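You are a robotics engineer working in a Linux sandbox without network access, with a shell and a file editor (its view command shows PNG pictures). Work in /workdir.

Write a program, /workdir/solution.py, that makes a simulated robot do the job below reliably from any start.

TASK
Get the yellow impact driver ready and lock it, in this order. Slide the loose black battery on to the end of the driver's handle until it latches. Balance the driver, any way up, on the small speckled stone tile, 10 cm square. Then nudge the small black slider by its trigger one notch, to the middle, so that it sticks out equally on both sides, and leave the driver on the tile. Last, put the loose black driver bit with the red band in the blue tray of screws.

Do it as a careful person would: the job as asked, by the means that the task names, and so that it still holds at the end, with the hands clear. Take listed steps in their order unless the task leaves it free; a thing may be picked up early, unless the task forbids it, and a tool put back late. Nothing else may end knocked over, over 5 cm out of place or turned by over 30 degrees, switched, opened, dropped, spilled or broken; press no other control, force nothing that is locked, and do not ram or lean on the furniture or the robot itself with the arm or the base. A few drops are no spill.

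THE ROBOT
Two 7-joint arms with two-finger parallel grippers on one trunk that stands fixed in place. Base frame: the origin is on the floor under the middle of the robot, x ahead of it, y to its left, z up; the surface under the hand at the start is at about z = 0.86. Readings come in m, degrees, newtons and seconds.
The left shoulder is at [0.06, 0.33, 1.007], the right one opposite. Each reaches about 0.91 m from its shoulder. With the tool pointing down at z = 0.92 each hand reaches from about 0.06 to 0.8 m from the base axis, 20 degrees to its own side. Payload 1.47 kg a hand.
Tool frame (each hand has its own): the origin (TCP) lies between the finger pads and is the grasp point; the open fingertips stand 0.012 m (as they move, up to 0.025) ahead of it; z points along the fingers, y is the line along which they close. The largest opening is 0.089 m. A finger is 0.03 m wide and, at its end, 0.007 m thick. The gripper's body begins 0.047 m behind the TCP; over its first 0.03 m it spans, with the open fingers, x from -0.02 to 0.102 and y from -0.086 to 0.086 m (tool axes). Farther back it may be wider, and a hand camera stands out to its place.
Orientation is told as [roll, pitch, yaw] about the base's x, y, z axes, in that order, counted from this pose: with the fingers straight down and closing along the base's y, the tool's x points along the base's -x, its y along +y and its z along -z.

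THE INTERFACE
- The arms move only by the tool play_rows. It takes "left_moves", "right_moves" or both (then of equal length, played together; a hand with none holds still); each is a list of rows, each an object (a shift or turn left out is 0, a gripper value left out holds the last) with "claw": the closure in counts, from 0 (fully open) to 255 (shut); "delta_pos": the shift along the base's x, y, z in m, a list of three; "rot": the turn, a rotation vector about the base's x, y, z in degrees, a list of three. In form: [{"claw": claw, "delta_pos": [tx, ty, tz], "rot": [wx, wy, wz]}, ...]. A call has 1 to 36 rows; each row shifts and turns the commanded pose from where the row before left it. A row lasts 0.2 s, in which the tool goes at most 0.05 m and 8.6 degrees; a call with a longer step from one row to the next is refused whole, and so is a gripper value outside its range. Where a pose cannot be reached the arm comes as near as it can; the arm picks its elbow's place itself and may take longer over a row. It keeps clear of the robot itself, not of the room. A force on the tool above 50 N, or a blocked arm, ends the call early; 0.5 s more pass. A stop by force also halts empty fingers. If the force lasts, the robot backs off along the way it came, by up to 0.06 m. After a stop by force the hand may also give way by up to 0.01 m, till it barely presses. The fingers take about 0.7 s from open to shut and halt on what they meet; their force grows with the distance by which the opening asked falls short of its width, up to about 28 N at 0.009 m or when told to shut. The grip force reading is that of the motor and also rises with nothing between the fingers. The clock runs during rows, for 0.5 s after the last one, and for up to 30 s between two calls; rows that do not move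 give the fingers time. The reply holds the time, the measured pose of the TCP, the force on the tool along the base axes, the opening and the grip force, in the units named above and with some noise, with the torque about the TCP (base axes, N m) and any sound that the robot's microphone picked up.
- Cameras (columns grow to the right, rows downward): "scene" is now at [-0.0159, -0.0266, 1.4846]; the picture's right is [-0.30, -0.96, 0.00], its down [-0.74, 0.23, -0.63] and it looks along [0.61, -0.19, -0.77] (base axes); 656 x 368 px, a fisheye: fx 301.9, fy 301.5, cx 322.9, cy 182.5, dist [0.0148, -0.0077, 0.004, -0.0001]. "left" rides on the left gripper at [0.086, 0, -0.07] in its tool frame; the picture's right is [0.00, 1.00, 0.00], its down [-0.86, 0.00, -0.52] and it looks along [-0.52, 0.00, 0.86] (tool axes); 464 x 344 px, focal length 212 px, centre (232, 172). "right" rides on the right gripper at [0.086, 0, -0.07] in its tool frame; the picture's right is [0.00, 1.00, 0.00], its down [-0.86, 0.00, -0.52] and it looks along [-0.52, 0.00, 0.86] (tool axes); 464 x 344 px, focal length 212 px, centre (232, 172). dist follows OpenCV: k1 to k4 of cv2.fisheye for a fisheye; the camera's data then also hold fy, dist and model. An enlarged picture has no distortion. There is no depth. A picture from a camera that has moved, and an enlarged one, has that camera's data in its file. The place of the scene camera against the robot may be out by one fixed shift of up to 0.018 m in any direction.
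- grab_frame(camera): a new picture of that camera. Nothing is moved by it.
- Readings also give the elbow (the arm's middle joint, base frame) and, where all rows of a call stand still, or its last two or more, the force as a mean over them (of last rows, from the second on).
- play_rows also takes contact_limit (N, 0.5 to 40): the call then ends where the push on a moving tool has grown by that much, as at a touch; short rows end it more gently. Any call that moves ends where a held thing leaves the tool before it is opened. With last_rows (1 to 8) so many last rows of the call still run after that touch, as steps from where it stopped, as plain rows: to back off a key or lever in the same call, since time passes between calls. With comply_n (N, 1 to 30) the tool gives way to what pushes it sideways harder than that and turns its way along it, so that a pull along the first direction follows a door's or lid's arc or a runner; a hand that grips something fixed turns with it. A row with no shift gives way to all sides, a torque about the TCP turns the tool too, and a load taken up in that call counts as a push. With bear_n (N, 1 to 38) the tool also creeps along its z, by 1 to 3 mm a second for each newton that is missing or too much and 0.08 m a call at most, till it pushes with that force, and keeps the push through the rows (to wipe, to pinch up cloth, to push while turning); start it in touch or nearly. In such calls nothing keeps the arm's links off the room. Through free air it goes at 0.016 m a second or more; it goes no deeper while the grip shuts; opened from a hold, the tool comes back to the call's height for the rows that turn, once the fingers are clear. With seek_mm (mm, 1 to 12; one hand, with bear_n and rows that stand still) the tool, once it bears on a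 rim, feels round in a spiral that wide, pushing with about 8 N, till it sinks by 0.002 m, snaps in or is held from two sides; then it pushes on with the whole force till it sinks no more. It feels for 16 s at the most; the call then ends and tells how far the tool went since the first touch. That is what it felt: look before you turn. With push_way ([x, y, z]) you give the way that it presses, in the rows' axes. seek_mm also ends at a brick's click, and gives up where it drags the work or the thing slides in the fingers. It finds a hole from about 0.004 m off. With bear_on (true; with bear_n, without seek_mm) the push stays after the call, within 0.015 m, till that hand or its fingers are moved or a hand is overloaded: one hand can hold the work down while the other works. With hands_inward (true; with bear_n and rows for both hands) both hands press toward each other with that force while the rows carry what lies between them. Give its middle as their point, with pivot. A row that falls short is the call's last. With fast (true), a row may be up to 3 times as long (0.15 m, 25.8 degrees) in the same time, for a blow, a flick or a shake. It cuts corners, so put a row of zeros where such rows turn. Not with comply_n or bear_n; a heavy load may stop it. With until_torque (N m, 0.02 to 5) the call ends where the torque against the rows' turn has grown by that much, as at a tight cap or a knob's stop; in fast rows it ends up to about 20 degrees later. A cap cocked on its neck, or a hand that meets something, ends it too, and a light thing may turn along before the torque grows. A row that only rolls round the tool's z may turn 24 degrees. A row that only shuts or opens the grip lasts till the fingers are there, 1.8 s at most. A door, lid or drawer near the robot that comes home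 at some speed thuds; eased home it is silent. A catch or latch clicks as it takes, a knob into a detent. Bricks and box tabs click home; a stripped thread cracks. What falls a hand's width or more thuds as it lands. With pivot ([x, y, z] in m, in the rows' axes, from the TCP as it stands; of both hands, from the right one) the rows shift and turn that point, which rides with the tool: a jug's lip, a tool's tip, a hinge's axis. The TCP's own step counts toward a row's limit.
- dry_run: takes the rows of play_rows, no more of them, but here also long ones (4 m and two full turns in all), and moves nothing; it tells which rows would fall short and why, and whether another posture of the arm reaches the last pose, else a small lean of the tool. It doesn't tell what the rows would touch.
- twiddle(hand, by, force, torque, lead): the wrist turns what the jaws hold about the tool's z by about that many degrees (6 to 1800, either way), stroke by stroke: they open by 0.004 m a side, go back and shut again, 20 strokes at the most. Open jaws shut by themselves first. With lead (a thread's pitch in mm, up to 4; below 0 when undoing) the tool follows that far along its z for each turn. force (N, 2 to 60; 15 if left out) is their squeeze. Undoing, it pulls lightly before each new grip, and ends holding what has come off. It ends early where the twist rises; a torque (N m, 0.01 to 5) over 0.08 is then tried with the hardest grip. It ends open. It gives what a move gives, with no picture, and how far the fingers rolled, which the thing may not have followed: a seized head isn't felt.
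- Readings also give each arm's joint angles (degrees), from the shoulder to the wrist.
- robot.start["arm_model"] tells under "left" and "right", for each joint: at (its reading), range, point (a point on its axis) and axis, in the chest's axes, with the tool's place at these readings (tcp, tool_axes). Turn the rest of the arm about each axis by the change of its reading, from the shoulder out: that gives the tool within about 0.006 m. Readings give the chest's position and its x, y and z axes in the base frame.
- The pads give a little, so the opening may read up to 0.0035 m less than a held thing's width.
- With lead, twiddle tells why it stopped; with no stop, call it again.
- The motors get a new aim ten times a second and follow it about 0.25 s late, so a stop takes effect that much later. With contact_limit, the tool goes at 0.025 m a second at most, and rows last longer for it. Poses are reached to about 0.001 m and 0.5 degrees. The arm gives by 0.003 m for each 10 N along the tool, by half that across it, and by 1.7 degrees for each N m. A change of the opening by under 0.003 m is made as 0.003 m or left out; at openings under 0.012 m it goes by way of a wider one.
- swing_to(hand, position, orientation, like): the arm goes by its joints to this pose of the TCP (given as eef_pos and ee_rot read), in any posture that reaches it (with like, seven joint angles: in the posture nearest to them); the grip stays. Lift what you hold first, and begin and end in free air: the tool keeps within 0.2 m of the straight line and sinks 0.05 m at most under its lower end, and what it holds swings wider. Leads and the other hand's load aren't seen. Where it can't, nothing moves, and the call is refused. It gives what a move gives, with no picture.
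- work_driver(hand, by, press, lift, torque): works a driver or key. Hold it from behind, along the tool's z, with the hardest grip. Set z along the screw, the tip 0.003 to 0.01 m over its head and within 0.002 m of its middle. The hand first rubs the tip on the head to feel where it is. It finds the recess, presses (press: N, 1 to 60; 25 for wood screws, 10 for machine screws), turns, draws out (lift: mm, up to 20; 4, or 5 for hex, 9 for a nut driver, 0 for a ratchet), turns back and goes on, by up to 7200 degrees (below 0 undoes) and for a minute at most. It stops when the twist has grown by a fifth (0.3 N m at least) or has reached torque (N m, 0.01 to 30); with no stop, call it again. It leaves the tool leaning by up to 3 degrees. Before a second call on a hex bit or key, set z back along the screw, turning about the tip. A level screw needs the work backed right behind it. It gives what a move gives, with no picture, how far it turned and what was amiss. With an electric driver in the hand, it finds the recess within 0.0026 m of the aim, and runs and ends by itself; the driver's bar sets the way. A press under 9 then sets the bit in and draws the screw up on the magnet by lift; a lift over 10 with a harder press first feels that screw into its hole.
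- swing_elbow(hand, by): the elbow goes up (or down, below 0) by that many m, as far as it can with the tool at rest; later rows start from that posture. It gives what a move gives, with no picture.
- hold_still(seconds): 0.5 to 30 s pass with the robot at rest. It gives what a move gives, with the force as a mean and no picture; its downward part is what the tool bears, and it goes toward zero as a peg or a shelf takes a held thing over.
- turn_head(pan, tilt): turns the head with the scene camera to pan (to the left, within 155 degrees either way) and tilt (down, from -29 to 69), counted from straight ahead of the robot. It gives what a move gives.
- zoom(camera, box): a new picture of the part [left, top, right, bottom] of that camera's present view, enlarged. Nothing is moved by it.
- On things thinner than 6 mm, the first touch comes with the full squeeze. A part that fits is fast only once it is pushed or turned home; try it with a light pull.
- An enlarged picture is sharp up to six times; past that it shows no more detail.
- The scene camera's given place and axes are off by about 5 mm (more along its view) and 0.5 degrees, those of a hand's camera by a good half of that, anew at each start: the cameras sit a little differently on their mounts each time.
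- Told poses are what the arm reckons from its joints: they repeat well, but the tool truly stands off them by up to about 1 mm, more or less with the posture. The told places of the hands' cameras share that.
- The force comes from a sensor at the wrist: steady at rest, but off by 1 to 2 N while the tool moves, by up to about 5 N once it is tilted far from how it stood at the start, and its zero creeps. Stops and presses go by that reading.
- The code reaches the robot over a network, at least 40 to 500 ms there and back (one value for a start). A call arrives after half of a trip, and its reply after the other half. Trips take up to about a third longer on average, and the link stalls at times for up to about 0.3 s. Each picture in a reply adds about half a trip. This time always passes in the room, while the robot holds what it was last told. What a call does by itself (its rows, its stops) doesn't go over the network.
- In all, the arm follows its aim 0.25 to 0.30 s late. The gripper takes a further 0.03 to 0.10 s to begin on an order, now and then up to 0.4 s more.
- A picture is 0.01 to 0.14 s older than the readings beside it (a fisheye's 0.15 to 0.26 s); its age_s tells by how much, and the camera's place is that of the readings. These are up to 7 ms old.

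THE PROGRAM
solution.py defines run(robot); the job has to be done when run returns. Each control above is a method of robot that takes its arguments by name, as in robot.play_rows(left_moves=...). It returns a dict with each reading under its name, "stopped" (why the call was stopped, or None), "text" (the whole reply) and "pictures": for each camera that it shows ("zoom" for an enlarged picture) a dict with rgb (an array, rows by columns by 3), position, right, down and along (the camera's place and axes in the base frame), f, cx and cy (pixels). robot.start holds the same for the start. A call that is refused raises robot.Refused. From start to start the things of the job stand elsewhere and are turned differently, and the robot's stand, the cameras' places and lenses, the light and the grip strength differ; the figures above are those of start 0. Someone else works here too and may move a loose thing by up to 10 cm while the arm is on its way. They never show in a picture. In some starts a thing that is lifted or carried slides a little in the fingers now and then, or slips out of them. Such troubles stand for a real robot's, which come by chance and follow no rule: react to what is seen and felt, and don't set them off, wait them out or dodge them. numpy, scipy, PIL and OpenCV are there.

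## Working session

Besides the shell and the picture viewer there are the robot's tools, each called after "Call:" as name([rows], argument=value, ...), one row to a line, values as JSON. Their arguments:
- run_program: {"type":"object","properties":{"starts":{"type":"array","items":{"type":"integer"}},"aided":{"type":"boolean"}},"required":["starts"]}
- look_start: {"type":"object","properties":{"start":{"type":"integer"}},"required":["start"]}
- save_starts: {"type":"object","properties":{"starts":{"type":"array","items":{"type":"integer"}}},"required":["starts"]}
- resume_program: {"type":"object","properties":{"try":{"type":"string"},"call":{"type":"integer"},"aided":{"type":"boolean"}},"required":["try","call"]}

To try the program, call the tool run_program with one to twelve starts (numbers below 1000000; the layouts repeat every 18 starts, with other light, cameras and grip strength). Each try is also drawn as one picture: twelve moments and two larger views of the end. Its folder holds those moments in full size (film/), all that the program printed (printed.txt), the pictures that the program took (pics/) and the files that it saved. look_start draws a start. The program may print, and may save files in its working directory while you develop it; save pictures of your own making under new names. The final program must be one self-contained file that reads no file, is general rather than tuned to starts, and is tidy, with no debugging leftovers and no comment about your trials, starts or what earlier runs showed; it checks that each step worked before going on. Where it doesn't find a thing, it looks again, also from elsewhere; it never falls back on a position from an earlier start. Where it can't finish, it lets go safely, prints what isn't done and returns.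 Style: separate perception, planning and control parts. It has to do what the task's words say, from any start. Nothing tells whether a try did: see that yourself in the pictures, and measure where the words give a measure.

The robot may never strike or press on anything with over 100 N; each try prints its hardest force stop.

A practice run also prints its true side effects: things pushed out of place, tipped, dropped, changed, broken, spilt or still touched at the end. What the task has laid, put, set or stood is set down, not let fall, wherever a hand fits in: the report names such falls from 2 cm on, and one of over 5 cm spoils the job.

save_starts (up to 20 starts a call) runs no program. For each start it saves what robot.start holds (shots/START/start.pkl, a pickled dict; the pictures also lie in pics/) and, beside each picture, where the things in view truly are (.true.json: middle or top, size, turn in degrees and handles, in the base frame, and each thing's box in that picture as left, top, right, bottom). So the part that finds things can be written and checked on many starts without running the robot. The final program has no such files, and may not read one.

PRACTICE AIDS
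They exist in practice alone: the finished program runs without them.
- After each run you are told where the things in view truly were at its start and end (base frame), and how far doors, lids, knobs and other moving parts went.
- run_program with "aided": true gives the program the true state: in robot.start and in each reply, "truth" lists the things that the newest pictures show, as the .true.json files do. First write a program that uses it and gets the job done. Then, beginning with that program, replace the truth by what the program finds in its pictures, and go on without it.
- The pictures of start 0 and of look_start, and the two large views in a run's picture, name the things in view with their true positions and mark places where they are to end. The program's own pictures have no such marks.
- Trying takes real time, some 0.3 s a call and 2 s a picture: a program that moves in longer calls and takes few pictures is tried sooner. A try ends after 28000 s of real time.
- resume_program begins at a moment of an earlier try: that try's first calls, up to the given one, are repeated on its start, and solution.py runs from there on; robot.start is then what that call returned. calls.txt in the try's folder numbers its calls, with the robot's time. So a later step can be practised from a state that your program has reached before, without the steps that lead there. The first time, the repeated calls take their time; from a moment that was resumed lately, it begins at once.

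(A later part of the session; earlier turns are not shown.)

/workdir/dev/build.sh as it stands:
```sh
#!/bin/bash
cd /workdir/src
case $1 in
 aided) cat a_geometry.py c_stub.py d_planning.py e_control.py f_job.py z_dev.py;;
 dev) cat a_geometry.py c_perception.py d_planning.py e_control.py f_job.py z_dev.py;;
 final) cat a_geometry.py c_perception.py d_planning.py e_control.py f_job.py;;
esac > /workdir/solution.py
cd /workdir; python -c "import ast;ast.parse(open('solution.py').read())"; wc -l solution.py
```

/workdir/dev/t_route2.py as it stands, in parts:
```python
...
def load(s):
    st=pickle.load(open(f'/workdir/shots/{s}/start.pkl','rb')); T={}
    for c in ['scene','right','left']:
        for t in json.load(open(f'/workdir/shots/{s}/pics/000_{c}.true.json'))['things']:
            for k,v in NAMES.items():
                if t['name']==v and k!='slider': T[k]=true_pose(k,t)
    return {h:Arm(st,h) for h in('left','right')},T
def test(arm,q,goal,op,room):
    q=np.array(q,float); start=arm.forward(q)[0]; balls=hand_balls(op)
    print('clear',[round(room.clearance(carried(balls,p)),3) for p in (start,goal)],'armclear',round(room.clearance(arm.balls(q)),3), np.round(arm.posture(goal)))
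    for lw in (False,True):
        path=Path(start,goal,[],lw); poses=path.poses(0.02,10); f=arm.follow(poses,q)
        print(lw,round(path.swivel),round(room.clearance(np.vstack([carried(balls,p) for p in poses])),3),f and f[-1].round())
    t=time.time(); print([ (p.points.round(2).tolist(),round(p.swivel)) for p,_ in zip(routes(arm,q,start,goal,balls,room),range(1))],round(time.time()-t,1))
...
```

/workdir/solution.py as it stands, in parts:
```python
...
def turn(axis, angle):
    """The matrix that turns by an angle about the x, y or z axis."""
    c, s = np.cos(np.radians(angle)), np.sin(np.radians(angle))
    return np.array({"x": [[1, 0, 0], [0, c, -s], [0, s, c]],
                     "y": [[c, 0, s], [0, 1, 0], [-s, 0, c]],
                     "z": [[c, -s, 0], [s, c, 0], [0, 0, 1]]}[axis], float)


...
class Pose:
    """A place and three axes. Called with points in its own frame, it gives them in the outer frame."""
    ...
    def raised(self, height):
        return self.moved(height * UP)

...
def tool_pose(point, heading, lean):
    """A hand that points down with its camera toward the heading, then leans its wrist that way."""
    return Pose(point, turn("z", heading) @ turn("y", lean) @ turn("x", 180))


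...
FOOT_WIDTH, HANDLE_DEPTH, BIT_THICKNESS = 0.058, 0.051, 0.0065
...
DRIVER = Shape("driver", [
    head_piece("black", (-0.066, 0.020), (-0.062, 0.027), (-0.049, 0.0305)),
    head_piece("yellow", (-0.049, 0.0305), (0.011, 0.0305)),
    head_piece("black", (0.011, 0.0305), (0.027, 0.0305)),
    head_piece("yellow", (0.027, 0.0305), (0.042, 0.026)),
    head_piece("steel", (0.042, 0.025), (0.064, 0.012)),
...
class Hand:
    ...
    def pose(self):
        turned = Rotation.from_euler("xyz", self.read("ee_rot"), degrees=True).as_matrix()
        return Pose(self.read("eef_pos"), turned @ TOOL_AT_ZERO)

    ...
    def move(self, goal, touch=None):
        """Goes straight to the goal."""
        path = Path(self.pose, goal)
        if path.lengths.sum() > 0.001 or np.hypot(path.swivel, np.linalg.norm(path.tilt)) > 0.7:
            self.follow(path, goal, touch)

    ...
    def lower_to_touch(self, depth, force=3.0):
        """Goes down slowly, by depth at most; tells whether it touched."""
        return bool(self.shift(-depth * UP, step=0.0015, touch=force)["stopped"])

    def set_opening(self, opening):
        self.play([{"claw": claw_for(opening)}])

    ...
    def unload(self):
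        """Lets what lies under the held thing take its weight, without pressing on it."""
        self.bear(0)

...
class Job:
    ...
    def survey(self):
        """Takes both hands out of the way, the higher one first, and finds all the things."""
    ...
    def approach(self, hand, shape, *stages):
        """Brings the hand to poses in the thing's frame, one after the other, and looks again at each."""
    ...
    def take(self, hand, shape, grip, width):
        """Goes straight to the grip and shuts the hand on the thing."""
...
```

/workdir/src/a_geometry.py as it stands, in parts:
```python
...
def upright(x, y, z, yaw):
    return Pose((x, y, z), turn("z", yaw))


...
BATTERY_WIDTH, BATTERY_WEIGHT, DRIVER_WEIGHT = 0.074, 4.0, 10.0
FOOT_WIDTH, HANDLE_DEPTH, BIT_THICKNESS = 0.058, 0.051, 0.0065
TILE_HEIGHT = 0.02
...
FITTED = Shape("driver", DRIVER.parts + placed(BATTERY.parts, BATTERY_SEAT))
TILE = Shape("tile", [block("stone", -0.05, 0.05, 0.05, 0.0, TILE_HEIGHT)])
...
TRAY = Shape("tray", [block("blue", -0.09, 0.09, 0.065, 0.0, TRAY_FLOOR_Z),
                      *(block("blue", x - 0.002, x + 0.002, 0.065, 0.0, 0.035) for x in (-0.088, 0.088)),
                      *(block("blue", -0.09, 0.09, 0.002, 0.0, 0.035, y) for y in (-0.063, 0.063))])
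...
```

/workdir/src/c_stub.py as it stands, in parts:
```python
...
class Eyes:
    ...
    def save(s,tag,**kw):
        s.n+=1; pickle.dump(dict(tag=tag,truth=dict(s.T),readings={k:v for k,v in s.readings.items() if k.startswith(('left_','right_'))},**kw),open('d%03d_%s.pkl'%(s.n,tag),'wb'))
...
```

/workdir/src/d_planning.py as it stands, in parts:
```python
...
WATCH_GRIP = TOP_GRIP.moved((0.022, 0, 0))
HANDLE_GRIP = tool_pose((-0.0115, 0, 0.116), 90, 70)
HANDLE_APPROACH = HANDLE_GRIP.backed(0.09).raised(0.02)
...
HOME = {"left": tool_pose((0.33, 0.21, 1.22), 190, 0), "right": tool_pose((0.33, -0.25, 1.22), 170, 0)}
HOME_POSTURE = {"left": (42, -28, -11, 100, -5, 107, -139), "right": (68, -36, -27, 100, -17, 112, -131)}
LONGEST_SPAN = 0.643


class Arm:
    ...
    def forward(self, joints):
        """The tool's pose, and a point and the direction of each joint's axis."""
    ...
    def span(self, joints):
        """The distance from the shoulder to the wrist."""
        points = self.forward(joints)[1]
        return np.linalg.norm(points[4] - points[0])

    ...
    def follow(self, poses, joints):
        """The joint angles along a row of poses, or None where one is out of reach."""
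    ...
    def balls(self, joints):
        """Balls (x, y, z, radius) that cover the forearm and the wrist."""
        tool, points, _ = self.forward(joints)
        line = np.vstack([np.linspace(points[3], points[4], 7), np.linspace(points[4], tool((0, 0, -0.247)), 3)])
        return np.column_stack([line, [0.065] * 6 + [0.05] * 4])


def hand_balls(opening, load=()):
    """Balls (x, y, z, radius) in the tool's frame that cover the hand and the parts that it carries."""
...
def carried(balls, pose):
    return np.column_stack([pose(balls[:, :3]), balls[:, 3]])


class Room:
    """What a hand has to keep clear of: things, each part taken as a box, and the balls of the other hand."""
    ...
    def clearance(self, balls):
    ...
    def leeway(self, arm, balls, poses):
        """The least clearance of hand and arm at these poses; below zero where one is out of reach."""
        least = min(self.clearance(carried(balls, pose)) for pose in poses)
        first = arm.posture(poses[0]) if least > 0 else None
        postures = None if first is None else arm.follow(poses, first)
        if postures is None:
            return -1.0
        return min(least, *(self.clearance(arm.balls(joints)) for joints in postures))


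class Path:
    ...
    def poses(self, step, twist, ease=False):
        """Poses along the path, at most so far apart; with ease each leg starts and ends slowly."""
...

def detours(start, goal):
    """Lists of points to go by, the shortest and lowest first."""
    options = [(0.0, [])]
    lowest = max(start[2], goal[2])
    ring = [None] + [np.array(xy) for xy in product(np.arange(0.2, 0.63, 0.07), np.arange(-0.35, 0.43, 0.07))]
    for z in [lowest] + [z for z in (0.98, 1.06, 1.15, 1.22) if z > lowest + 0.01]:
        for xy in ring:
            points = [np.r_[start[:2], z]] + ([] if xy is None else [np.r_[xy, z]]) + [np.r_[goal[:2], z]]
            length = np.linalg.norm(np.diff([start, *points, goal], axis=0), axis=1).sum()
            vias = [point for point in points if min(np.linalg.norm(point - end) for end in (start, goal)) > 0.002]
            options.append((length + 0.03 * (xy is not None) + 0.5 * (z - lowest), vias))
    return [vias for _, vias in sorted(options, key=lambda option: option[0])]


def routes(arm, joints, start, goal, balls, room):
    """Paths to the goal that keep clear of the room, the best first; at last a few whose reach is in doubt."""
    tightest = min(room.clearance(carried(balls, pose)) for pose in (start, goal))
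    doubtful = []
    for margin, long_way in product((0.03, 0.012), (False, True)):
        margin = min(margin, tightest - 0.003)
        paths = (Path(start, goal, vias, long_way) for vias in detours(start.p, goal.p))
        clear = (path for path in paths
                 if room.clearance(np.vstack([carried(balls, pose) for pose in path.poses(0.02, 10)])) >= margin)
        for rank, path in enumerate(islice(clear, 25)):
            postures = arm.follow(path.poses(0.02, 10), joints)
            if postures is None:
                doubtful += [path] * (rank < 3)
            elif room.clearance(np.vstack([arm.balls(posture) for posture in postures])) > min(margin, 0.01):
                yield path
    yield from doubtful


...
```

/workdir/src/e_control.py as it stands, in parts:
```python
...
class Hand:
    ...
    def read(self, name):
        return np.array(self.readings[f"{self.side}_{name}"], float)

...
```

```bash
cd /workdir && sed -n '/hold_handle/,/slide_battery \[0, 14/p' runs/019_start16/log.txt | cut -c1-150 | sed 's/q\[[^]]*\]//'; python - <<'EOF'
import pickle,glob,numpy as np
from PIL import Image
ims=[]
for f in sorted(glob.glob('runs/019_start16/d*_foot.pkl')):
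    d=pickle.load(open(f,'rb')); r=d['readings']
    print([r['right_'+k] for k in('eef_pos','ee_rot','contact_force','moment','width','grasp_force')],r['left_grasp_force'],r['left_ee_rot'],d['truth']['slider']['centre'],d['truth']['driver'].get('handles'))
    ims.append(d['p']['rgb'])
Image.fromarray(np.hstack(ims[:3])).save('dev/t.png')
EOF
```

```text
== hold_handle []
   6.3 r n1 p[0.3303, -0.2499, 1.2202] h170 F[0.1, 0.3, 0.2] M[-0.05, 0.03, 0.01] w0.0889   
== approach ['right', 'driver', '', '']
  16.4 r n39 p[0.4323, -0.2336, 1.0257] h270 F[0.3, 0.6, 0.2] M[-0.01, 0.02, 0.01] w0.0889   
  17.3 r n1 p[0.4307, -0.2341, 1.0276] h270 F[0.1, 0.2, 0.0] M[0.03, 0.01, -0.03] w0.0889   
  19.1 r n2 p[0.4305, -0.2064, 0.9963] h-90 F[0.1, 0.0, 0.4] M[-0.02, 0.01, -0.02] w0.0889   
  22.9 r n2 p[0.4316, -0.1497, 0.9765] h-90 F[0.4, 0.0, 0.3] M[-0.01, 0.01, 0.02] w0.0889   
  24.8 r n1 p[0.4312, -0.1492, 0.9766] h270 F[-2.3, -0.1, 1.5] M[0.04, 0.36, -0.04] w0.0505   
== fetch_battery []
  25.8 l n1 p[0.3298, 0.2099, 1.22] h190 F[-0.3, 0.2, -0.4] M[-0.03, -0.04, 0.0] w0.0889   
== approach ['left', 'battery', '', '']
  28.7 l n10 p[0.3148, -0.0798, 0.965] h180 F[-0.5, 0.0, -0.6] M[-0.01, -0.09, 0.0] w0.0889   
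  30.4 l n1 p[0.3147, -0.0802, 0.9356] h180 F[-0.5, -0.3, -0.6] M[0.05, -0.09, 0.01] w0.0889   
== take ['left', 'battery', '', 0.074]
  33.6 l n2 p[0.3153, -0.0797, 0.8895] h180 F[-1.0, 0.1, -0.1] M[-0.01, -0.15, -0.01] w0.0889   
  36.5 l n1 p[0.3152, -0.0794, 0.8897] h180 F[-0.5, 1.3, 0.5] M[0.03, -0.18, 0.03] w0.0741   
== lift ['left', 0.025, 4.0]
  37.7 l n2 p[0.3153, -0.0794, 0.9142] h180 F[-0.2, 0.2, -5.2] M[-0.02, -0.08, -0.01] w0.0741   
  40.2 l n3 p[0.2814, -0.0572, 0.9343] h180 F[-0.4, 0.0, -4.4] M[0.01, -0.08, 0.0] w0.0741   
  45.1 l n19 p[0.4457, -0.1501, 1.0956] h180 F[-0.3, 0.1, -4.7] M[-0.01, -0.07, -0.01] w0.0741   
  46.0 l n1 p[0.4447, -0.1498, 1.097] h180 F[-0.5, -0.3, -4.5] M[0.03, -0.09, 0.01] w0.0741   
== slide_battery [0, 10]
  48.0 l n3 p[0.3847, -0.1497, 1.0964] h179 F[-0.5, 0.0, -4.9] M[0.0, -0.12, 0.0] w0.0741   
  53.6 l n26 p[0.3859, -0.1495, 1.0655] h179 F[-0.3, -0.1, -3.1] M[-0.05, -0.16, -0.02] w0.0741   stopped in row 24 (l
  54.9 l n3 p[0.4061, -0.1495, 1.0655] h179 F[-1.5, 0.2, -2.8] M[0.07, -0.15, 0.02] w0.0741   
  57.1 l n1 p[0.4061, -0.1497, 1.0655] h179 F[-0.6, -0.3, 0.0] M[-0.07, -0.09, 0.02] w0.0741   
  59.2 l n1 p[0.4059, -0.1498, 1.0655] h179 F[-0.1, 0.0, 3.5] M[0.08, -0.17, -0.05] w0.0741   
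  61.4 l n1 p[0.4059, -0.1498, 1.0655] h179 F[-0.5, 0.4, 4.8] M[0.07, -0.09, 0.0] w0.0741   
  63.6 l n1 p[0.4067, -0.1499, 1.0656] h179 F[-2.0, 1.1, 6.3] M[0.06, -0.01, -0.01] w0.0741   
  64.5 l n1 p[0.4072, -0.1505, 1.0655] h179 F[-4.5, 1.5, 5.7] M[0.24, 0.03, 0.05] w0.0741   
  65.5 l n1 p[0.4088, -0.1504, 1.0655] h179 F[-3.5, 0.1, 4.6] M[0.16, -0.08, 0.08] w0.0741   
  67.0 l n1 p[0.4117, -0.1515, 1.0662] h179 F[-2.7, -2.5, 5.4] M[-0.27, 0.07, -0.02] w0.0741   
  67.9 l n1 p[0.4125, -0.1523, 1.0661] h179 F[-4.1, -2.6, 5.1] M[-0.19, 0.07, -0.01] w0.0741   
  68.9 l n1 p[0.4151, -0.1515, 1.0661] h179 F[-3.2, -2.1, 5.3] M[-0.18, 0.21, 0.0] w0.0741   
  69.8 l n1 p[0.4161, -0.1524, 1.066] h179 F[-4.3, -2.1, 5.4] M[-0.2, 0.24, -0.02] w0.0741   
  70.8 l n1 p[0.4183, -0.1517, 1.0656] h179 F[-4.5, -1.5, 5.3] M[-0.25, 0.25, -0.04] w0.0741   
  71.7 l n1 p[0.4204, -0.152, 1.0655] h179 F[-4.0, -0.6, 5.5] M[-0.28, 0.27, -0.06] w0.0741   
  72.7 l n1 p[0.423, -0.1516, 1.0655] h179 F[-4.2, -1.1, 5.4] M[-0.18, 0.25, -0.06] w0.0741   
  73.6 l n1 p[0.4253, -0.1517, 1.0655] h179 F[-3.9, -0.5, 4.9] M[-0.22, 0.19, -0.07] w0.0741   
  74.6 l n1 p[0.4266, -0.1516, 1.0654] h179 F[-4.4, -0.5, 4.4] M[-0.22, 0.15, -0.08] w0.0741   
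  75.5 l n1 p[0.4287, -0.1516, 1.0651] h179 F[-4.4, -0.6, 4.1] M[-0.19, 0.11, -0.06] w0.0741   
  76.5 l n1 p[0.4311, -0.1513, 1.0653] h179 F[-4.1, -0.9, 4.2] M[-0.16, 0.14, -0.02] w0.0741   
  78.7 l n1 p[0.4317, -0.1509, 1.0653] h179 F[-3.7, -0.5, 2.1] M[-0.17, 0.02, -0.05] w0.0741   
  80.8 l n1 p[0.4325, -0.1502, 1.0657] h179 F[-3.3, -0.7, 1.4] M[-0.11, 0.02, -0.05] w0.0741   
  83.0 l n1 p[0.4337, -0.1494, 1.0656] h179 F[-1.6, -0.1, -2.2] M[-0.03, -0.05, -0.02] w0.0741   
  85.2 l n1 p[0.4338, -0.1497, 1.0661] h179 F[-0.8, 0.0, -4.4] M[0.0, -0.13, -0.01] w0.0741   
  87.3 l n1 p[0.4344, -0.1499, 1.067] h179 F[-0.2, 0.5, -4.3] M[-0.08, -0.05, -0.04] w0.0741   
  89.5 l n1 p[0.4345, -0.1499, 1.0685] h179 F[-0.4, 0.0, -4.3] M[0.01, -0.07, -0.01] w0.0741   
  91.7 l n1 p[0.4339, -0.1498, 1.0701] h179 F[-0.5, -0.2, -4.7] M[0.03, -0.1, 0.0] w0.0741   
  93.9 l n1 p[0.4344, -0.1496, 1.0705] h179 F[-0.6, -0.1, -4.6] M[0.02, -0.11, 0.0] w0.0741   
  96.0 l n1 p[0.4344, -0.1496, 1.0725] h179 F[-0.4, -0.4, -4.5] M[0.05, -0.08, 0.01] w0.0741   
  98.6 l n1 p[0.4336, -0.1495, 1.0877] h179 F[-0.2, -0.2, -4.2] M[0.02, -0.05, 0.0] w0.0741   
  99.6 l n1 p[0.4465, -0.1503, 1.0957] h179 F[-0.6, 0.0, -4.5] M[-0.01, -0.1, -0.01] w0.0741   
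== slide_battery [0, 14]
[[0.4313, -0.1494, 0.9767], [2.2, -69.8, 87.9], [-0.3, 0.8, 1.7], [-0.08, 0.43, -0.02], 0.0505, 27.0] 27.5 [-0.1, -20.0, -0.2] [0.42, -0.146, 0.918] [[0.431, -0.15, 0.977]]
[[0.4302, -0.1491, 0.9772], [5.2, -69.7, 85.2], [-1.4, 0.0, 3.5], [-0.1, 0.63, 0.03], 0.049, 23.6] 27.4 [0.1, -20.1, -1.0] [0.42, -0.147, 0.918] [[0.43, -0.146, 0.978]]
[[0.4307, -0.1499, 0.9773], [8.0, -69.7, 82.5], [-0.6, -0.3, 2.1], [-0.05, 0.47, -0.04], 0.0486, 22.1] 27.4 [-0.1, -19.9, 0.1] [0.42, -0.146, 0.918] [[0.431, -0.146, 0.978]]
[[0.4306, -0.15, 0.9774], [10.0, -69.8, 80.6], [0.1, 0.3, 3.3], [-0.08, 0.46, 0.05], 0.0483, 26.2] 27.4 [0.0, -19.7, -0.1] [0.42, -0.146, 0.918] [[0.43, -0.147, 0.978]]
[[0.4304, -0.1506, 0.9776], [12.6, -69.7, 78.1], [-0.3, 0.0, 2.9], [-0.09, 0.49, 0.03], 0.0475, 25.3] 27.7 [-0.4, -19.8, 0.0] [0.42, -0.146, 0.918] [[0.43, -0.147, 0.978]]
```

View /workdir/dev/t.png

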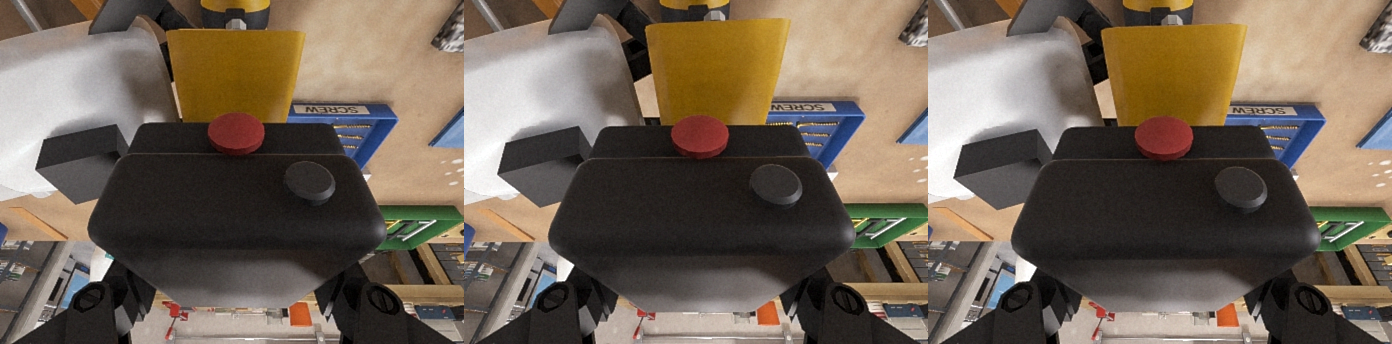

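```bash
cd /workdir && dev/build.sh aided && cat > dev/exp2.py <<'EOF'

def run(robot):
    J=Job(robot); robot.turn_head(pan=0,tilt=54); J.survey(); H=J.right; D=J.at['driver']
    grip=tool_pose((-0.002,0,0.172),0,0)
    J.approach(H,DRIVER,grip.raised(0.06)); J.take(H,DRIVER,grip,FOOT_WIDTH)
    H.move(H.pose.raised(0.015))
    def truth():
        T={t['name']:t for t in robot.grab_frame(camera='left')['truth']}; t=T['yellow impact driver']; return t['centre'],t['tilt'],t['foot_top_z']
    def rolled(a): return D*Pose((0,0,0.0305),turn('x',a))*Pose((0,0,-0.0305))*grip
    for a in (0,5,10,20,-10,-20,0):
        H.move(rolled(a).raised(0.014)); H.lower_to_touch(0.03,2.0)
        print(a,round((H.pose.p[2]-rolled(a).p[2])*1e3,1),truth()); H.move(H.pose.raised(0.012))
    for a in (3,6,9,12,15):
        H.move(rolled(a).raised(0.012)); H.lower_to_touch(0.03,2.0); H.unload(); t0=truth()
        H.set_opening(0.075); robot.hold_still(seconds=1.5); print('rel',a,t0,truth()); H.set_opening(0); H.move(H.pose.raised(0.012))
EOF
cat dev/exp2.py >> solution.py
```

```text
1096 solution.py
```

Call:
run_program(starts=[3], aided=true)

```text
start 3: the program crashed; ended at 75 s after 57 calls; force stops 0; side effects: top driver is still touched; picture: runs/020_start3/film.png
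truly, at the start (base frame, m): yellow impact driver middle [0.39, -0.15, 0.948], turned 180.0 degrees; black countertop sample middle [0.31, 0.079, 0.87], turned 4.0 degrees; yellow impact driver direction slider middle [0.419, -0.146, 0.918], slid to 0.004 (shut -0.004, open 0.004); driver bit middle [0.514, 0.146, 0.864], turned 19.0 degrees; screw tray middle [0.57, 0.0, 0.877], turned -90.0 degrees; yellow impact driver trigger middle [0.398, -0.15, 0.938], slid to -0.0 (shut 0.0, open 0.008); yellow impact driver battery middle [0.315, -0.08, 0.883], turned 180.0 degrees; cabinet screw middle [0.541, 0.049, 0.868], turned -88.0 degrees; cabinet screw middle [0.562, 0.047, 0.868], turned -94.0 degrees; cabinet screw middle [0.542, -0.021, 0.868], turned -85.0 degrees; cabinet screw middle [0.582, 0.047, 0.868], turned -96.0 degrees; cabinet screw middle [0.56, -0.021, 0.868], turned -88.0 degrees; microfiber cloth middle [0.551, 0.28, 0.866], its own corners [[0.601, 0.381, 0.863], [0.598, 0.38, 0.869], [0.595, 0.181, 0.869], [0.599, 0.181, 0.863]], 52% lying open; caulking gun trigger middle [0.375, -0.354, 0.878], turned to -0.0 degrees (shut 0.0, open 20.0); tack cloth middle [0.318, 0.346, 0.863], its own corners [[0.39, 0.436, 0.864], [0.234, 0.419, 0.863], [0.248, 0.262, 0.863], [0.404, 0.279, 0.864]], 100% lying open; shipping label middle [0.688, -0.03, 0.88], turned -90.0 degrees
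truly, at the end (base frame, m): yellow impact driver middle [0.39, -0.147, 0.952], turned 180.0 degrees; black countertop sample middle [0.31, 0.079, 0.87], turned 4.0 degrees; yellow impact driver direction slider middle [0.419, -0.145, 0.922], slid to 0.004 (shut -0.004, open 0.004); driver bit middle [0.514, 0.146, 0.864], turned 19.0 degrees; screw tray middle [0.57, 0.0, 0.877], turned -90.0 degrees; yellow impact driver trigger middle [0.398, -0.148, 0.943], slid to -0.0 (shut 0.0, open 0.008); yellow impact driver battery middle [0.315, -0.08, 0.883], turned 180.0 degrees; cabinet screw middle [0.542, -0.021, 0.868], turned -85.0 degrees; cabinet screw middle [0.56, -0.021, 0.868], turned -88.0 degrees; caulking gun trigger middle [0.375, -0.354, 0.878], turned to -0.0 degrees (shut 0.0, open 20.0); cabinet screw middle [0.541, 0.049, 0.868], turned -88.0 degrees; cabinet screw middle [0.562, 0.047, 0.868], turned -94.0 degrees; cabinet screw middle [0.582, 0.047, 0.868], turned -96.0 degrees; shipping label middle [0.688, -0.03, 0.88], turned -90.0 degrees; caulking gun middle [0.363, -0.413, 0.881], turned 10.0 degrees; tack cloth middle [0.318, 0.346, 0.863], its own corners [[0.39, 0.436, 0.864], [0.234, 0.419, 0.863], [0.248, 0.262, 0.863], [0.404, 0.279, 0.864]], 100% lying open
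truly, parts that move: yellow impact driver direction slider slides from -4 (shut) to 4 (open) mm: 4 at the start, 4 to 4 on the way, 4 at the end; yellow impact driver trigger slides from 0 (shut) to 8 (open) mm: -0 at the start, -0 to -0 on the way, -0 at the end; caulking gun trigger turns from 0 (shut) to 20 (open) degrees: -0 at the start, -0 to -0 on the way, -0 at the end; yellow impact driver battery gauge button slides from 0 (shut) to 3 (open) mm: -0 at the start, -0 to -0 on the way, -0 at the end; yellow impact driver battery release catch slides from 0 (shut) to 3 (open) mm: -0 at the start, -0 to -0 on the way, -0 at the end
0 0.1 ([0.39, -0.15, 0.948], 0, [0.86, 1.037])
5 0.4 ([0.39, -0.146, 0.948], 5, [0.858, 1.039])
10 0.9 ([0.39, -0.141, 0.948], 10, [0.856, 1.04])
20 -0.1 ([0.39, -0.131, 0.944], 21, [0.851, 1.038])
-10 0.9 ([0.39, -0.161, 0.948], 10, [0.856, 1.041])
-20 0.5 ([0.39, -0.17, 0.945], 20, [0.852, 1.038])
0 0.0 ([0.39, -0.151, 0.948], 0, [0.86, 1.036])
rel 3 ([0.391, -0.147, 0.948], 3, [0.859, 1.038]) ([0.391, -0.152, 0.948], 1, [0.86, 1.036])
Traceback (most recent call last):
  File "solution.py", line 1111, in run
    H.set_opening(0.075); robot.hold_still(seconds=1.5); print('rel',a,t0,truth()); H.set_opening(0); H.move(H.pose.raised(0.012))
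                                                                                                      ~~~~~~^^^^^^^^^^^^^^^^^^^^^^
  File "solution.py", line 649, in move
    self.follow(path, goal, touch)
    ~~~~~~~~~~~^^^^^^^^^^^^^^^^^^^
  File "solution.py", line 643, in follow
    raise Setback(f"the {self.side} hand fell short")
<run_path>.Setback: the right hand fell short
```

```bash
cd /workdir && sed -n '/stow_bit/,/!!/p' runs/019_start11/log.txt | cut -c1-150; for s in 2 4 8 11; do sed -n '/nudge_slider/,/survey/p' runs/019_start$s/log.txt | grep " r " | sed 's/.*F\(\[[^]]*\]\).*/\1/' | tr -d '\n'; echo; done; grep -A8 "== move_driver" runs/019_start11/log.txt | cut -c1-150 | head -40
```

```text
== stow_bit []
 300.8 l n1 p[0.3302, 0.2098, 1.2208] h190 F[-0.3, 0.0, 0.1] M[0.01, -0.06, 0.0] w0.0244 q[40, -27, -10, 100, -5, 107, -140]  
== approach ['left', 'bit', '', '']
 306.0 l n15 p[0.2965, 0.0217, 0.9593] h252 F[-0.5, 0.0, 0.1] M[0.0, -0.09, 0.0] w0.0244 q[35, -16, 16, 134, 5, 62, -60]  
 307.1 l n1 p[0.2941, 0.0204, 0.9604] h252 F[-0.4, -0.2, 0.2] M[0.03, -0.08, 0.01] w0.0244 q[36, -16, 16, 134, 5, 62, -59]  
 309.5 l n1 p[0.2953, 0.0216, 0.9594] h252 F[-0.5, -0.1, 0.1] M[0.01, -0.1, 0.0] w0.0244 q[35, -16, 16, 134, 5, 62, -60]  
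 310.9 l n2 p[0.295, 0.0209, 0.9151] h252 F[-0.6, -0.1, 0.2] M[0.01, -0.1, 0.0] w0.0244 q[35, -13, 17, 139, 4, 53, -59]  
 313.2 l n1 p[0.2956, 0.0208, 0.8952] h252 F[-0.4, -0.2, 0.0] M[0.03, -0.08, 0.0] w0.0244 q[35, -10, 17, 140, 4, 50, -58]  
 315.9 l n12 p[0.2958, 0.0201, 0.8852] h252 F[-0.6, 0.0, 0.6] M[0.0, -0.1, 0.0] w0.0244 q[35, -9, 17, 141, 4, 48, -58]  stopped in row 9 (left hand): 
 317.0 l n1 p[0.2957, 0.0206, 0.8862] h252 F[-0.4, 0.1, 0.0] M[-0.01, -0.08, -0.01] w0.0244 q[35, -9, 17, 141, 4, 48, -58]  
 319.9 l n1 p[0.2957, 0.0206, 0.8862] h252 F[-0.5, 0.0, -0.2] M[0.0, -0.09, -0.01] w0.0064 q[35, -9, 17, 141, 4, 48, -58]  
 322.3 l n3 p[0.2953, 0.0207, 0.9456] h252 F[-0.7, 0.0, 0.0] M[0.0, -0.13, 0.0] w0.0064 q[35, -14, 16, 135, 5, 59, -59]  
 335.0 l n44 p[0.5039, -0.0477, 0.9493] h105 F[-0.6, 0.1, 0.5] M[-0.02, -0.1, 0.01] w0.0064 q[33, 23, 9, 90, -4, 68, 148]  
 337.6 l n3 p[0.5053, -0.0484, 0.9103] h105 F[-0.5, -0.1, 0.0] M[0.01, -0.09, 0.0] w0.0064 q[33, 25, 9, 94, -4, 61, 148]  
== set_down ['left', '']
 341.0 l n20 p[0.5055, -0.0484, 0.8952] h105 F[-0.4, -0.3, 0.9] M[0.0, -0.12, 0.01] w0.0064 q[33, 26, 8, 95, -5, 60, 149]  stopped in row 13 (left han
 343.7 l n1 p[0.5054, -0.0484, 0.8955] h105 F[-0.7, -0.3, 0.9] M[0.03, -0.12, 0.0] w0.0128 q[33, 26, 8, 95, -5, 60, 149]  
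 345.1 l n2 p[0.5045, -0.0477, 0.9644] h105 F[-0.6, -0.1, -0.4] M[0.01, -0.1, 0.01] w0.0128 q[33, 22, 9, 88, -4, 70, 148]  
== survey []
!! the left hand has no free way
run g stow_bit g survey send_home travel
== let_go []
== survey []
!! the left hand has no free way
[0.8, -0.2, 0.2][1.0, 0.0, -0.2][-0.3, 0.0, 0.2][0.2, -0.2, -0.3][0.8, -0.2, 0.1][0.8, -0.4, 0.1][1.2, -1.6, -0.3][1.0, -1.6, -0.2][-0.5, -0.9, -0.1][0.3, -0.5, 0.0][0.4, -0.5, 0.0][0.7, -1.5, -0.1][0.3, 0.3, -0.7][0.5, 0.2, 0.2]
[0.1, -0.2, 0.4][0.5, 1.2, -0.4][0.5, 1.4, -0.3][0.6, 1.1, -0.2][0.7, 1.2, -0.2][0.2, 0.0, 0.4][-0.5, 0.2, -0.3][0.3, -0.1, -0.4][1.1, -0.5, -0.3][0.9, -0.5, -0.2][1.0, -0.5, -0.2][0.8, 1.1, -0.3][0.7, 1.2, -0.1]
[-0.1, 0.1, -0.3][0.2, -0.1, 0.0][-0.6, -0.7, 0.4][-0.3, -0.4, -0.1][-0.2, 0.1, -0.2][-0.5, -0.1, -0.1][-1.0, -0.4, -0.1][-2.0, -1.1, -0.2][-0.6, -1.8, 0.0][-1.6, -0.9, -0.1][-0.6, -0.6, -0.2][-0.5, -0.4, -0.1][-0.9, -0.4, -0.2][-0.2, -0.3, 0.0][-0.3, -0.1, 0.1]
[0.0, -0.2, -0.2][0.4, -0.2, -0.3][-0.4, -0.1, -0.4][-0.3, 0.0, -0.1][0.0, -0.1, -0.5][-0.1, -0.6, -0.2][0.2, -1.7, -0.3][-0.9, -0.7, -0.1][-0.8, -0.8, -0.2][-0.1, -1.6, -0.2][0.0, -0.3, 0.0][0.3, -0.5, -0.7][-0.4, 0.0, -0.9]
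== move_driver []
   9.5 r n1 p[0.3304, -0.2497, 1.2202] h170 F[-0.1, 0.0, 0.3] M[0.0, -0.02, 0.0] w0.0888 q[81, -41, -32, 100, -22, 115, -124]  
== approach ['right', 'driver', '', '']
  13.3 r n11 p[0.5439, -0.2843, 1.1063] h89 F[0.3, -0.5, 0.2] M[0.07, 0.03, -0.01] w0.0888 q[72, 6, -70, 92, 5, 87, -88]  
  14.5 r n1 p[0.5435, -0.283, 1.1074] h89 F[0.0, -0.2, -0.3] M[0.03, -0.01, 0.01] w0.0888 q[72, 6, -70, 91, 6, 87, -88]  
  16.9 r n2 p[0.543, -0.2836, 1.0667] h89 F[-0.1, -0.5, 0.2] M[0.07, -0.04, 0.02] w0.0888 q[73, 3, -69, 99, 3, 80, -86]  
== take ['right', 'driver', '', 0.058]
  20.5 r n1 p[0.5439, -0.284, 1.0324] h89 F[-0.3, -0.3, 0.1] M[0.03, -0.05, 0.02] w0.0888 q[72, 4, -68, 104, 3, 74, -86]  
  23.9 r n1 p[0.544, -0.2839, 1.0326] h89 F[0.1, -0.2, -0.1] M[0.04, -0.02, 0.01] w0.0600 q[72, 4, -68, 104, 3, 74, -86]  
```

View /workdir/runs/019_start11/film.png

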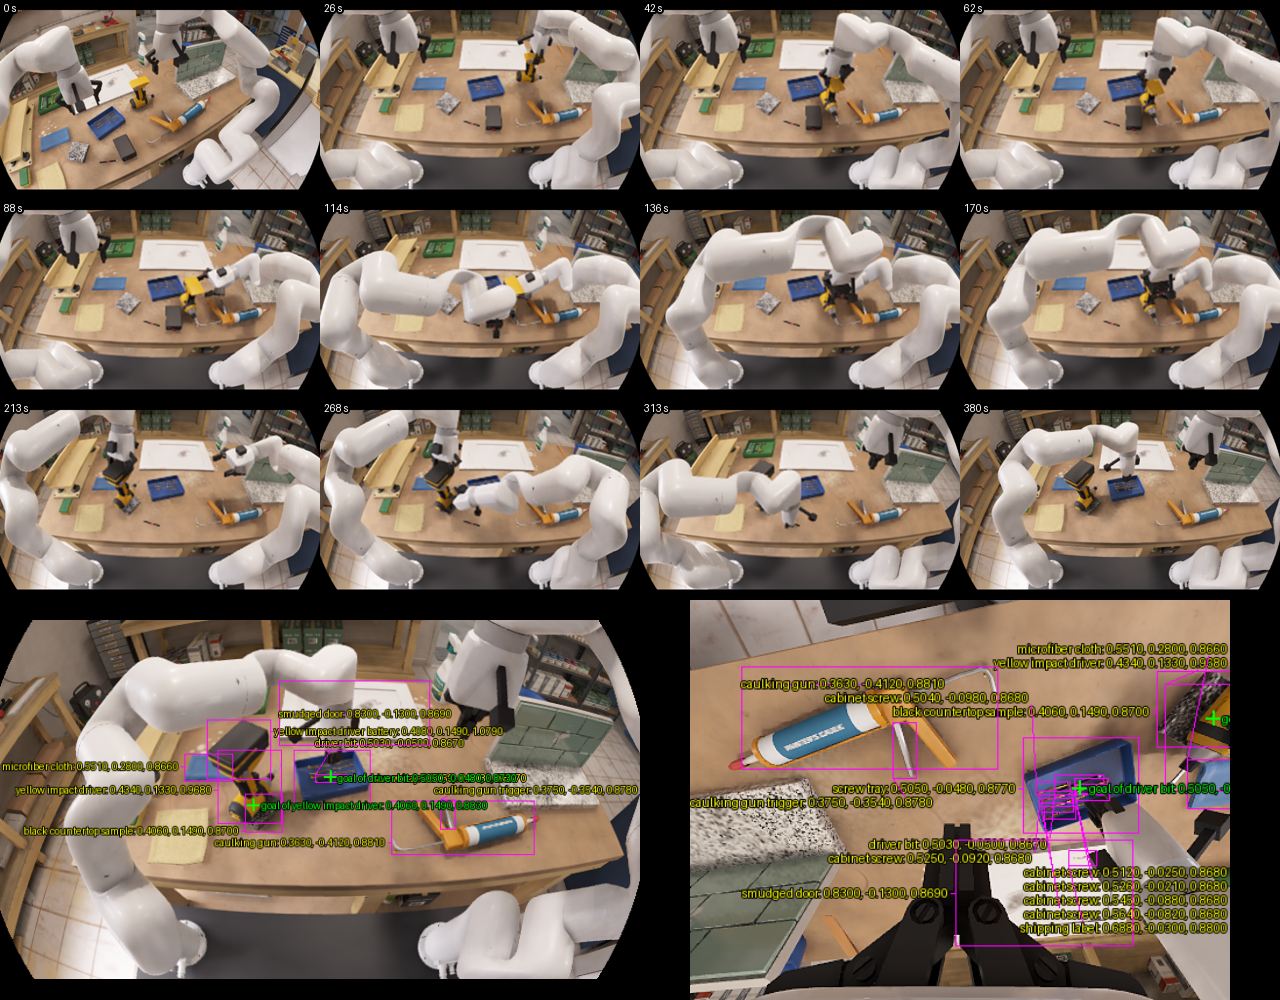

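```bash
cd /workdir && python - <<'EOF'
src=open('dev/t_route2.py').read().split("arms,T=load(5)")[0]
exec(src)
arms,T=load(11); d=upright(0.408,0.149,0.88,-30)
room=Room([(FITTED,d),(TILE,T['tile']),(TRAY,T['tray'])],carried(hand_balls(0.0),HOME['right']))
test(arms['left'],[33,22,9,88,-4,70,148],HOME['left'],0.0128,room)
EOF
grep -c dry_run runs/019_start11/calls.txt; tail -5 runs/019_start11/calls.txt
```

```text
clear [np.float64(0.046), np.float64(0.096)] armclear 0.069 [  17.  -27.    4.  100.    2.  107. -149.]
False 85 -0.007 None
True -275 -0.009 [  38.  -27.   -9.  100.   -4.  107. -141.]
[([[0.51, -0.05, 0.97], [0.51, -0.05, 1.22], [0.33, 0.21, 1.22]], 85)] 1.4
87
313 377.8 s dry_run
314 378.2 s dry_run
315 378.6 s dry_run
316 378.9 s dry_run
317 379.4 s dry_run
```

```bash
cd /workdir && python - <<'EOF'
src=open('dev/t_route2.py').read().split("arms,T=load(5)")[0]
exec(src)
arms,T=load(11); d=upright(0.408,0.149,0.88,-30); A=arms['left']
print([(q4,round(A.span(np.array([33,22,9,q4,-4,70,148.])),3)) for q4 in (0,10,22,30,40,50,60)])
room=Room([(FITTED,d),(TILE,T['tile']),(TRAY,T['tray'])],carried(hand_balls(0.0),HOME['right']))
q=np.array([33,22,9,88,-4,70,148.]); start=A.forward(q)[0]
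for p in routes(A,q,start,HOME['left'],hand_balls(0.0128),room):
    f=A.follow(p.poses(0.02,10),q); print(p.points.round(2).tolist(),round(p.swivel),f and round(min(x[3] for x in f)))
EOF
```

```text
[(0, np.float64(0.636)), (10, np.float64(0.645)), (22, np.float64(0.649)), (30, np.float64(0.648)), (40, np.float64(0.642)), (50, np.float64(0.631)), (60, np.float64(0.615))]
[[0.51, -0.05, 0.97], [0.51, -0.05, 1.22], [0.33, 0.21, 1.22]] 85 None
[[0.51, -0.05, 0.97], [0.51, -0.05, 1.22], [0.48, 0.0, 1.22], [0.33, 0.21, 1.22]] 85 None
[[0.51, -0.05, 0.97], [0.51, -0.05, 1.22], [0.41, 0.07, 1.22], [0.33, 0.21, 1.22]] 85 None
[[0.51, -0.05, 0.97], [0.51, -0.05, 1.22], [0.33, 0.21, 1.22]] -275 None
[[0.51, -0.05, 0.97], [0.51, -0.05, 1.22], [0.48, 0.0, 1.22], [0.33, 0.21, 1.22]] -275 None
[[0.51, -0.05, 0.97], [0.51, -0.05, 1.22], [0.41, 0.07, 1.22], [0.33, 0.21, 1.22]] -275 None
[[0.51, -0.05, 0.97], [0.51, -0.05, 1.22], [0.33, 0.21, 1.22]] 85 None
[[0.51, -0.05, 0.97], [0.51, -0.05, 1.22], [0.48, 0.0, 1.22], [0.33, 0.21, 1.22]] 85 None
[[0.51, -0.05, 0.97], [0.51, -0.05, 1.22], [0.41, 0.07, 1.22], [0.33, 0.21, 1.22]] 85 None
[[0.51, -0.05, 0.97], [0.51, -0.05, 1.22], [0.33, 0.21, 1.22]] -275 None
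[[0.51, -0.05, 0.97], [0.51, -0.05, 1.22], [0.48, 0.0, 1.22], [0.33, 0.21, 1.22]] -275 None
[[0.51, -0.05, 0.97], [0.51, -0.05, 1.22], [0.41, 0.07, 1.22], [0.33, 0.21, 1.22]] -275 None
```

```bash
cd /workdir && python - <<'EOF'
def swap(a,b,new):
    global s
    i=s.index(a); s=s[:i]+new+s[s.index(b,i):]
p='src/d_planning.py'; s=open(p).read()
swap("def detours(","def routes(",'''def detours(start, goal):
    """Lists of points to go by, the shortest and lowest first: up to some height, across, and down."""
    options = [(0.0, [])]
    low, high = sorted((start[2], goal[2]))
    corners = [[]] + [[xy] for xy in product(np.arange(0.2, 0.63, 0.07), np.arange(-0.35, 0.43, 0.07))]
    for z, corner in product([high] + [z for z in (0.98, 1.06, 1.15, 1.22) if z > low + 0.01], corners):
        points = [np.r_[start[:2], max(z, start[2])], *(np.r_[xy, z] for xy in corner),
                  np.r_[goal[:2], max(z, goal[2])]]
        length = np.linalg.norm(np.diff([start, *points, goal], axis=0), axis=1).sum()
        vias = [point for point in points if min(np.linalg.norm(point - end) for end in (start, goal)) > 0.002]
        options.append((length + 0.05 * len(corner) + 0.5 * max(z - high, 0), vias))
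    return [vias for _, vias in sorted(options, key=lambda option: option[0])]


''')
s=s.replace("LONGEST_SPAN = 0.643","LONGEST_SPAN = 0.64")
s=s.replace("HANDLE_GRIP = tool_pose((-0.0115, 0, 0.116), 90, 70)","HANDLE_GRIP = Pose((-0.0115, 0, 0.116), turn(\"y\", -7)) * tool_pose((0, 0, 0), 90, 70)")
s=s.replace("return min(least, *(self.clearance(arm.balls(joints)) for joints in postures))","return min(least, *(self.clearance(arm.balls(joints)) - ELBOW_ROOM for joints in postures))")
s=s.replace("LONGEST_SPAN = 0.64\n","LONGEST_SPAN = 0.64\nELBOW_ROOM = 0.02\n")
open(p,'w').write(s)
p='src/a_geometry.py'; s=open(p).read()
s=s.replace("0.058, 0.051, 0.0065","0.059, 0.047, 0.0065")
open(p,'w').write(s)
src=open('dev/t_route2.py').read().split("arms,T=load(5)")[0]
exec(src)
arms,T=load(11); d=upright(0.408,0.149,0.88,-30); A=arms['left']
room=Room([(FITTED,d),(TILE,T['tile']),(TRAY,T['tray'])],carried(hand_balls(0.0),HOME['right']))
q=np.array([33,22,9,88,-4,70,148.]); start=A.forward(q)[0]; t=time.time()
for p in islice(routes(A,q,start,HOME['left'],hand_balls(0.0128),room),3):
    f=A.follow(p.poses(0.02,10),q); print(p.points.round(2).tolist(),round(p.swivel),f and round(min(x[3] for x in f)),time.time()-t)
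EOF
python dev/plan_test.py 0 1 2 3 4 5 6 7 8 9 10 11 12 13 14 15 16 17
```

```text
[[0.51, -0.05, 0.97], [0.51, -0.05, 1.15], [0.33, 0.21, 1.22]] -275 44 0.5032298564910889
[[0.51, -0.05, 0.97], [0.51, -0.05, 1.15], [0.48, 0.0, 1.15], [0.33, 0.21, 1.22]] -275 44 0.5825221538543701
[[0.51, -0.05, 0.97], [0.51, -0.05, 1.15], [0.48, 0.07, 1.15], [0.33, 0.21, 1.22]] -275 44 0.6828913688659668
0 0.0089  yaw -30 ('0.0607', 'left', [-0.5, -0.0, -0.87], 0, [0.62, 0.03, 0.864]) t 0.0 34.3
1 0.0089  yaw -30 ('0.0666', 'right', [0.0, 0.0, -1.0], 180, [0.564, 0.068, 0.864]) t 0.0 2.4
2 0.0089  yaw -15 ('0.0700', 'left', [0.0, -0.0, -1.0], 0, [0.529, 0.117, 0.864]) t 0.0 0.1
3 0.0089  yaw -30 ('0.0699', 'left', [0.0, -0.0, -1.0], 0, [0.57, 0.015, 0.864]) t 0.0 0.7
4 0.0089  yaw -15 ('0.0635', 'right', [-0.26, -0.0, -0.97], 0, [0.53, 0.043, 0.864]) t 0.0 1.2
5 0.0089  yaw -15 ('0.0697', 'left', [0.0, 0.0, -1.0], 180, [0.57, 0.02, 0.864]) t 0.0 0.8
6 0.0089  yaw -30 ('0.0699', 'left', [0.0, -0.0, -1.0], 0, [0.57, 0.035, 0.864]) t 0.0 0.4
7 0.0089  yaw -30 ('0.0700', 'left', [0.0, 0.0, -1.0], 180, [0.57, 0.05, 0.864]) t 0.0 0.1
8 0.0089  yaw -15 ('0.0677', 'right', [0.0, -0.0, -1.0], 0, [0.62, 0.02, 0.864]) t 0.0 0.7
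9 0.0089  yaw -30 ('0.0696', 'left', [0.0, -0.0, -1.0], 0, [0.614, 0.02, 0.864]) t 0.0 1.1
10 -1.0000 site [ 0.43 -0.1   0.86] 180 right [ 0.  0. -1.] yaw -15 ('0.0676', 'right', [0.0, -0.0, -1.0], 0, [0.614, 0.07, 0.864]) t 0.4 4.2
11 -1.0000 site [ 0.39 -0.16  0.86] -165 right [ 0.  0. -1.] yaw -30 ('0.0697', 'left', [0.0, -0.0, -1.0], 0, [0.503, -0.064, 0.864]) t 0.4 1.1
12 0.0089  yaw -30 ('0.0680', 'right', [0.0, -0.0, -1.0], 0, [0.62, -0.0, 0.864]) t 0.0 0.6
13 0.0089  yaw -30 ('0.0700', 'left', [0.0, -0.0, -1.0], 0, [0.57, 0.05, 0.864]) t 0.0 0.1
14 -1.0000 site [ 0.43 -0.12  0.86] 180 right [ 0.  0. -1.] yaw -30 ('0.0680', 'right', [0.0, -0.0, -1.0], 0, [0.57, 0.05, 0.864]) t 0.4 2.0
15 0.0089  yaw -30 ('0.0680', 'right', [0.0, -0.0, -1.0], 0, [0.62, -0.0, 0.864]) t 0.0 0.1
16 0.0089  yaw -30 ('0.0536', 'right', [0.26, -0.0, -0.97], 0, [0.581, -0.019, 0.864]) t 0.0 11.8
17 0.0089  yaw -30 ('0.0651', 'left', [-0.26, -0.0, -0.97], 0, [0.576, 0.08, 0.864]) t 0.0 5.6
```

```bash
cd /workdir && python - <<'EOF'
import pickle,glob,numpy as np
from PIL import Image
runs=['018_start5','019_start0','019_start2','019_start4','019_start11','019_start16']
ims=[pickle.load(open(f'runs/{r}/d001_survey.pkl','rb'))['scene']['rgb'] for r in runs]
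W=np.vstack([np.hstack(ims[:3]),np.hstack(ims[3:])])
Image.fromarray(W).save('dev/t.png')
d=pickle.load(open('runs/019_start2/d001_survey.pkl','rb')); print({k:v for k,v in d['scene'].items() if k!='rgb'})
print(sorted(x.split('/')[-1][5:-4] for x in glob.glob('runs/019_start2/d*.pkl')))
EOF
```

```text
{'position': array([-0.0163, -0.    ,  1.4793]), 'right': array([ 4.e-04, -1.e+00,  0.e+00]), 'down': array([-8.097e-01, -3.000e-04, -5.868e-01]), 'along': array([ 5.868e-01,  2.000e-04, -8.097e-01]), 'f': 402.1, 'cx': 327.6, 'cy': 324.2, 'age_s': 0.189}
['foot', 'inhand_left', 'inhand_left', 'look_battery_left', 'look_battery_left', 'look_bit_left', 'look_bit_left', 'look_driver_left', 'look_driver_right', 'look_driver_right', 'look_tile_left', 'slider', 'slider', 'slider', 'slider', 'slider', 'slider', 'slider', 'slider', 'slider', 'slider', 'slider', 'slider', 'survey', 'survey', 'survey']
```

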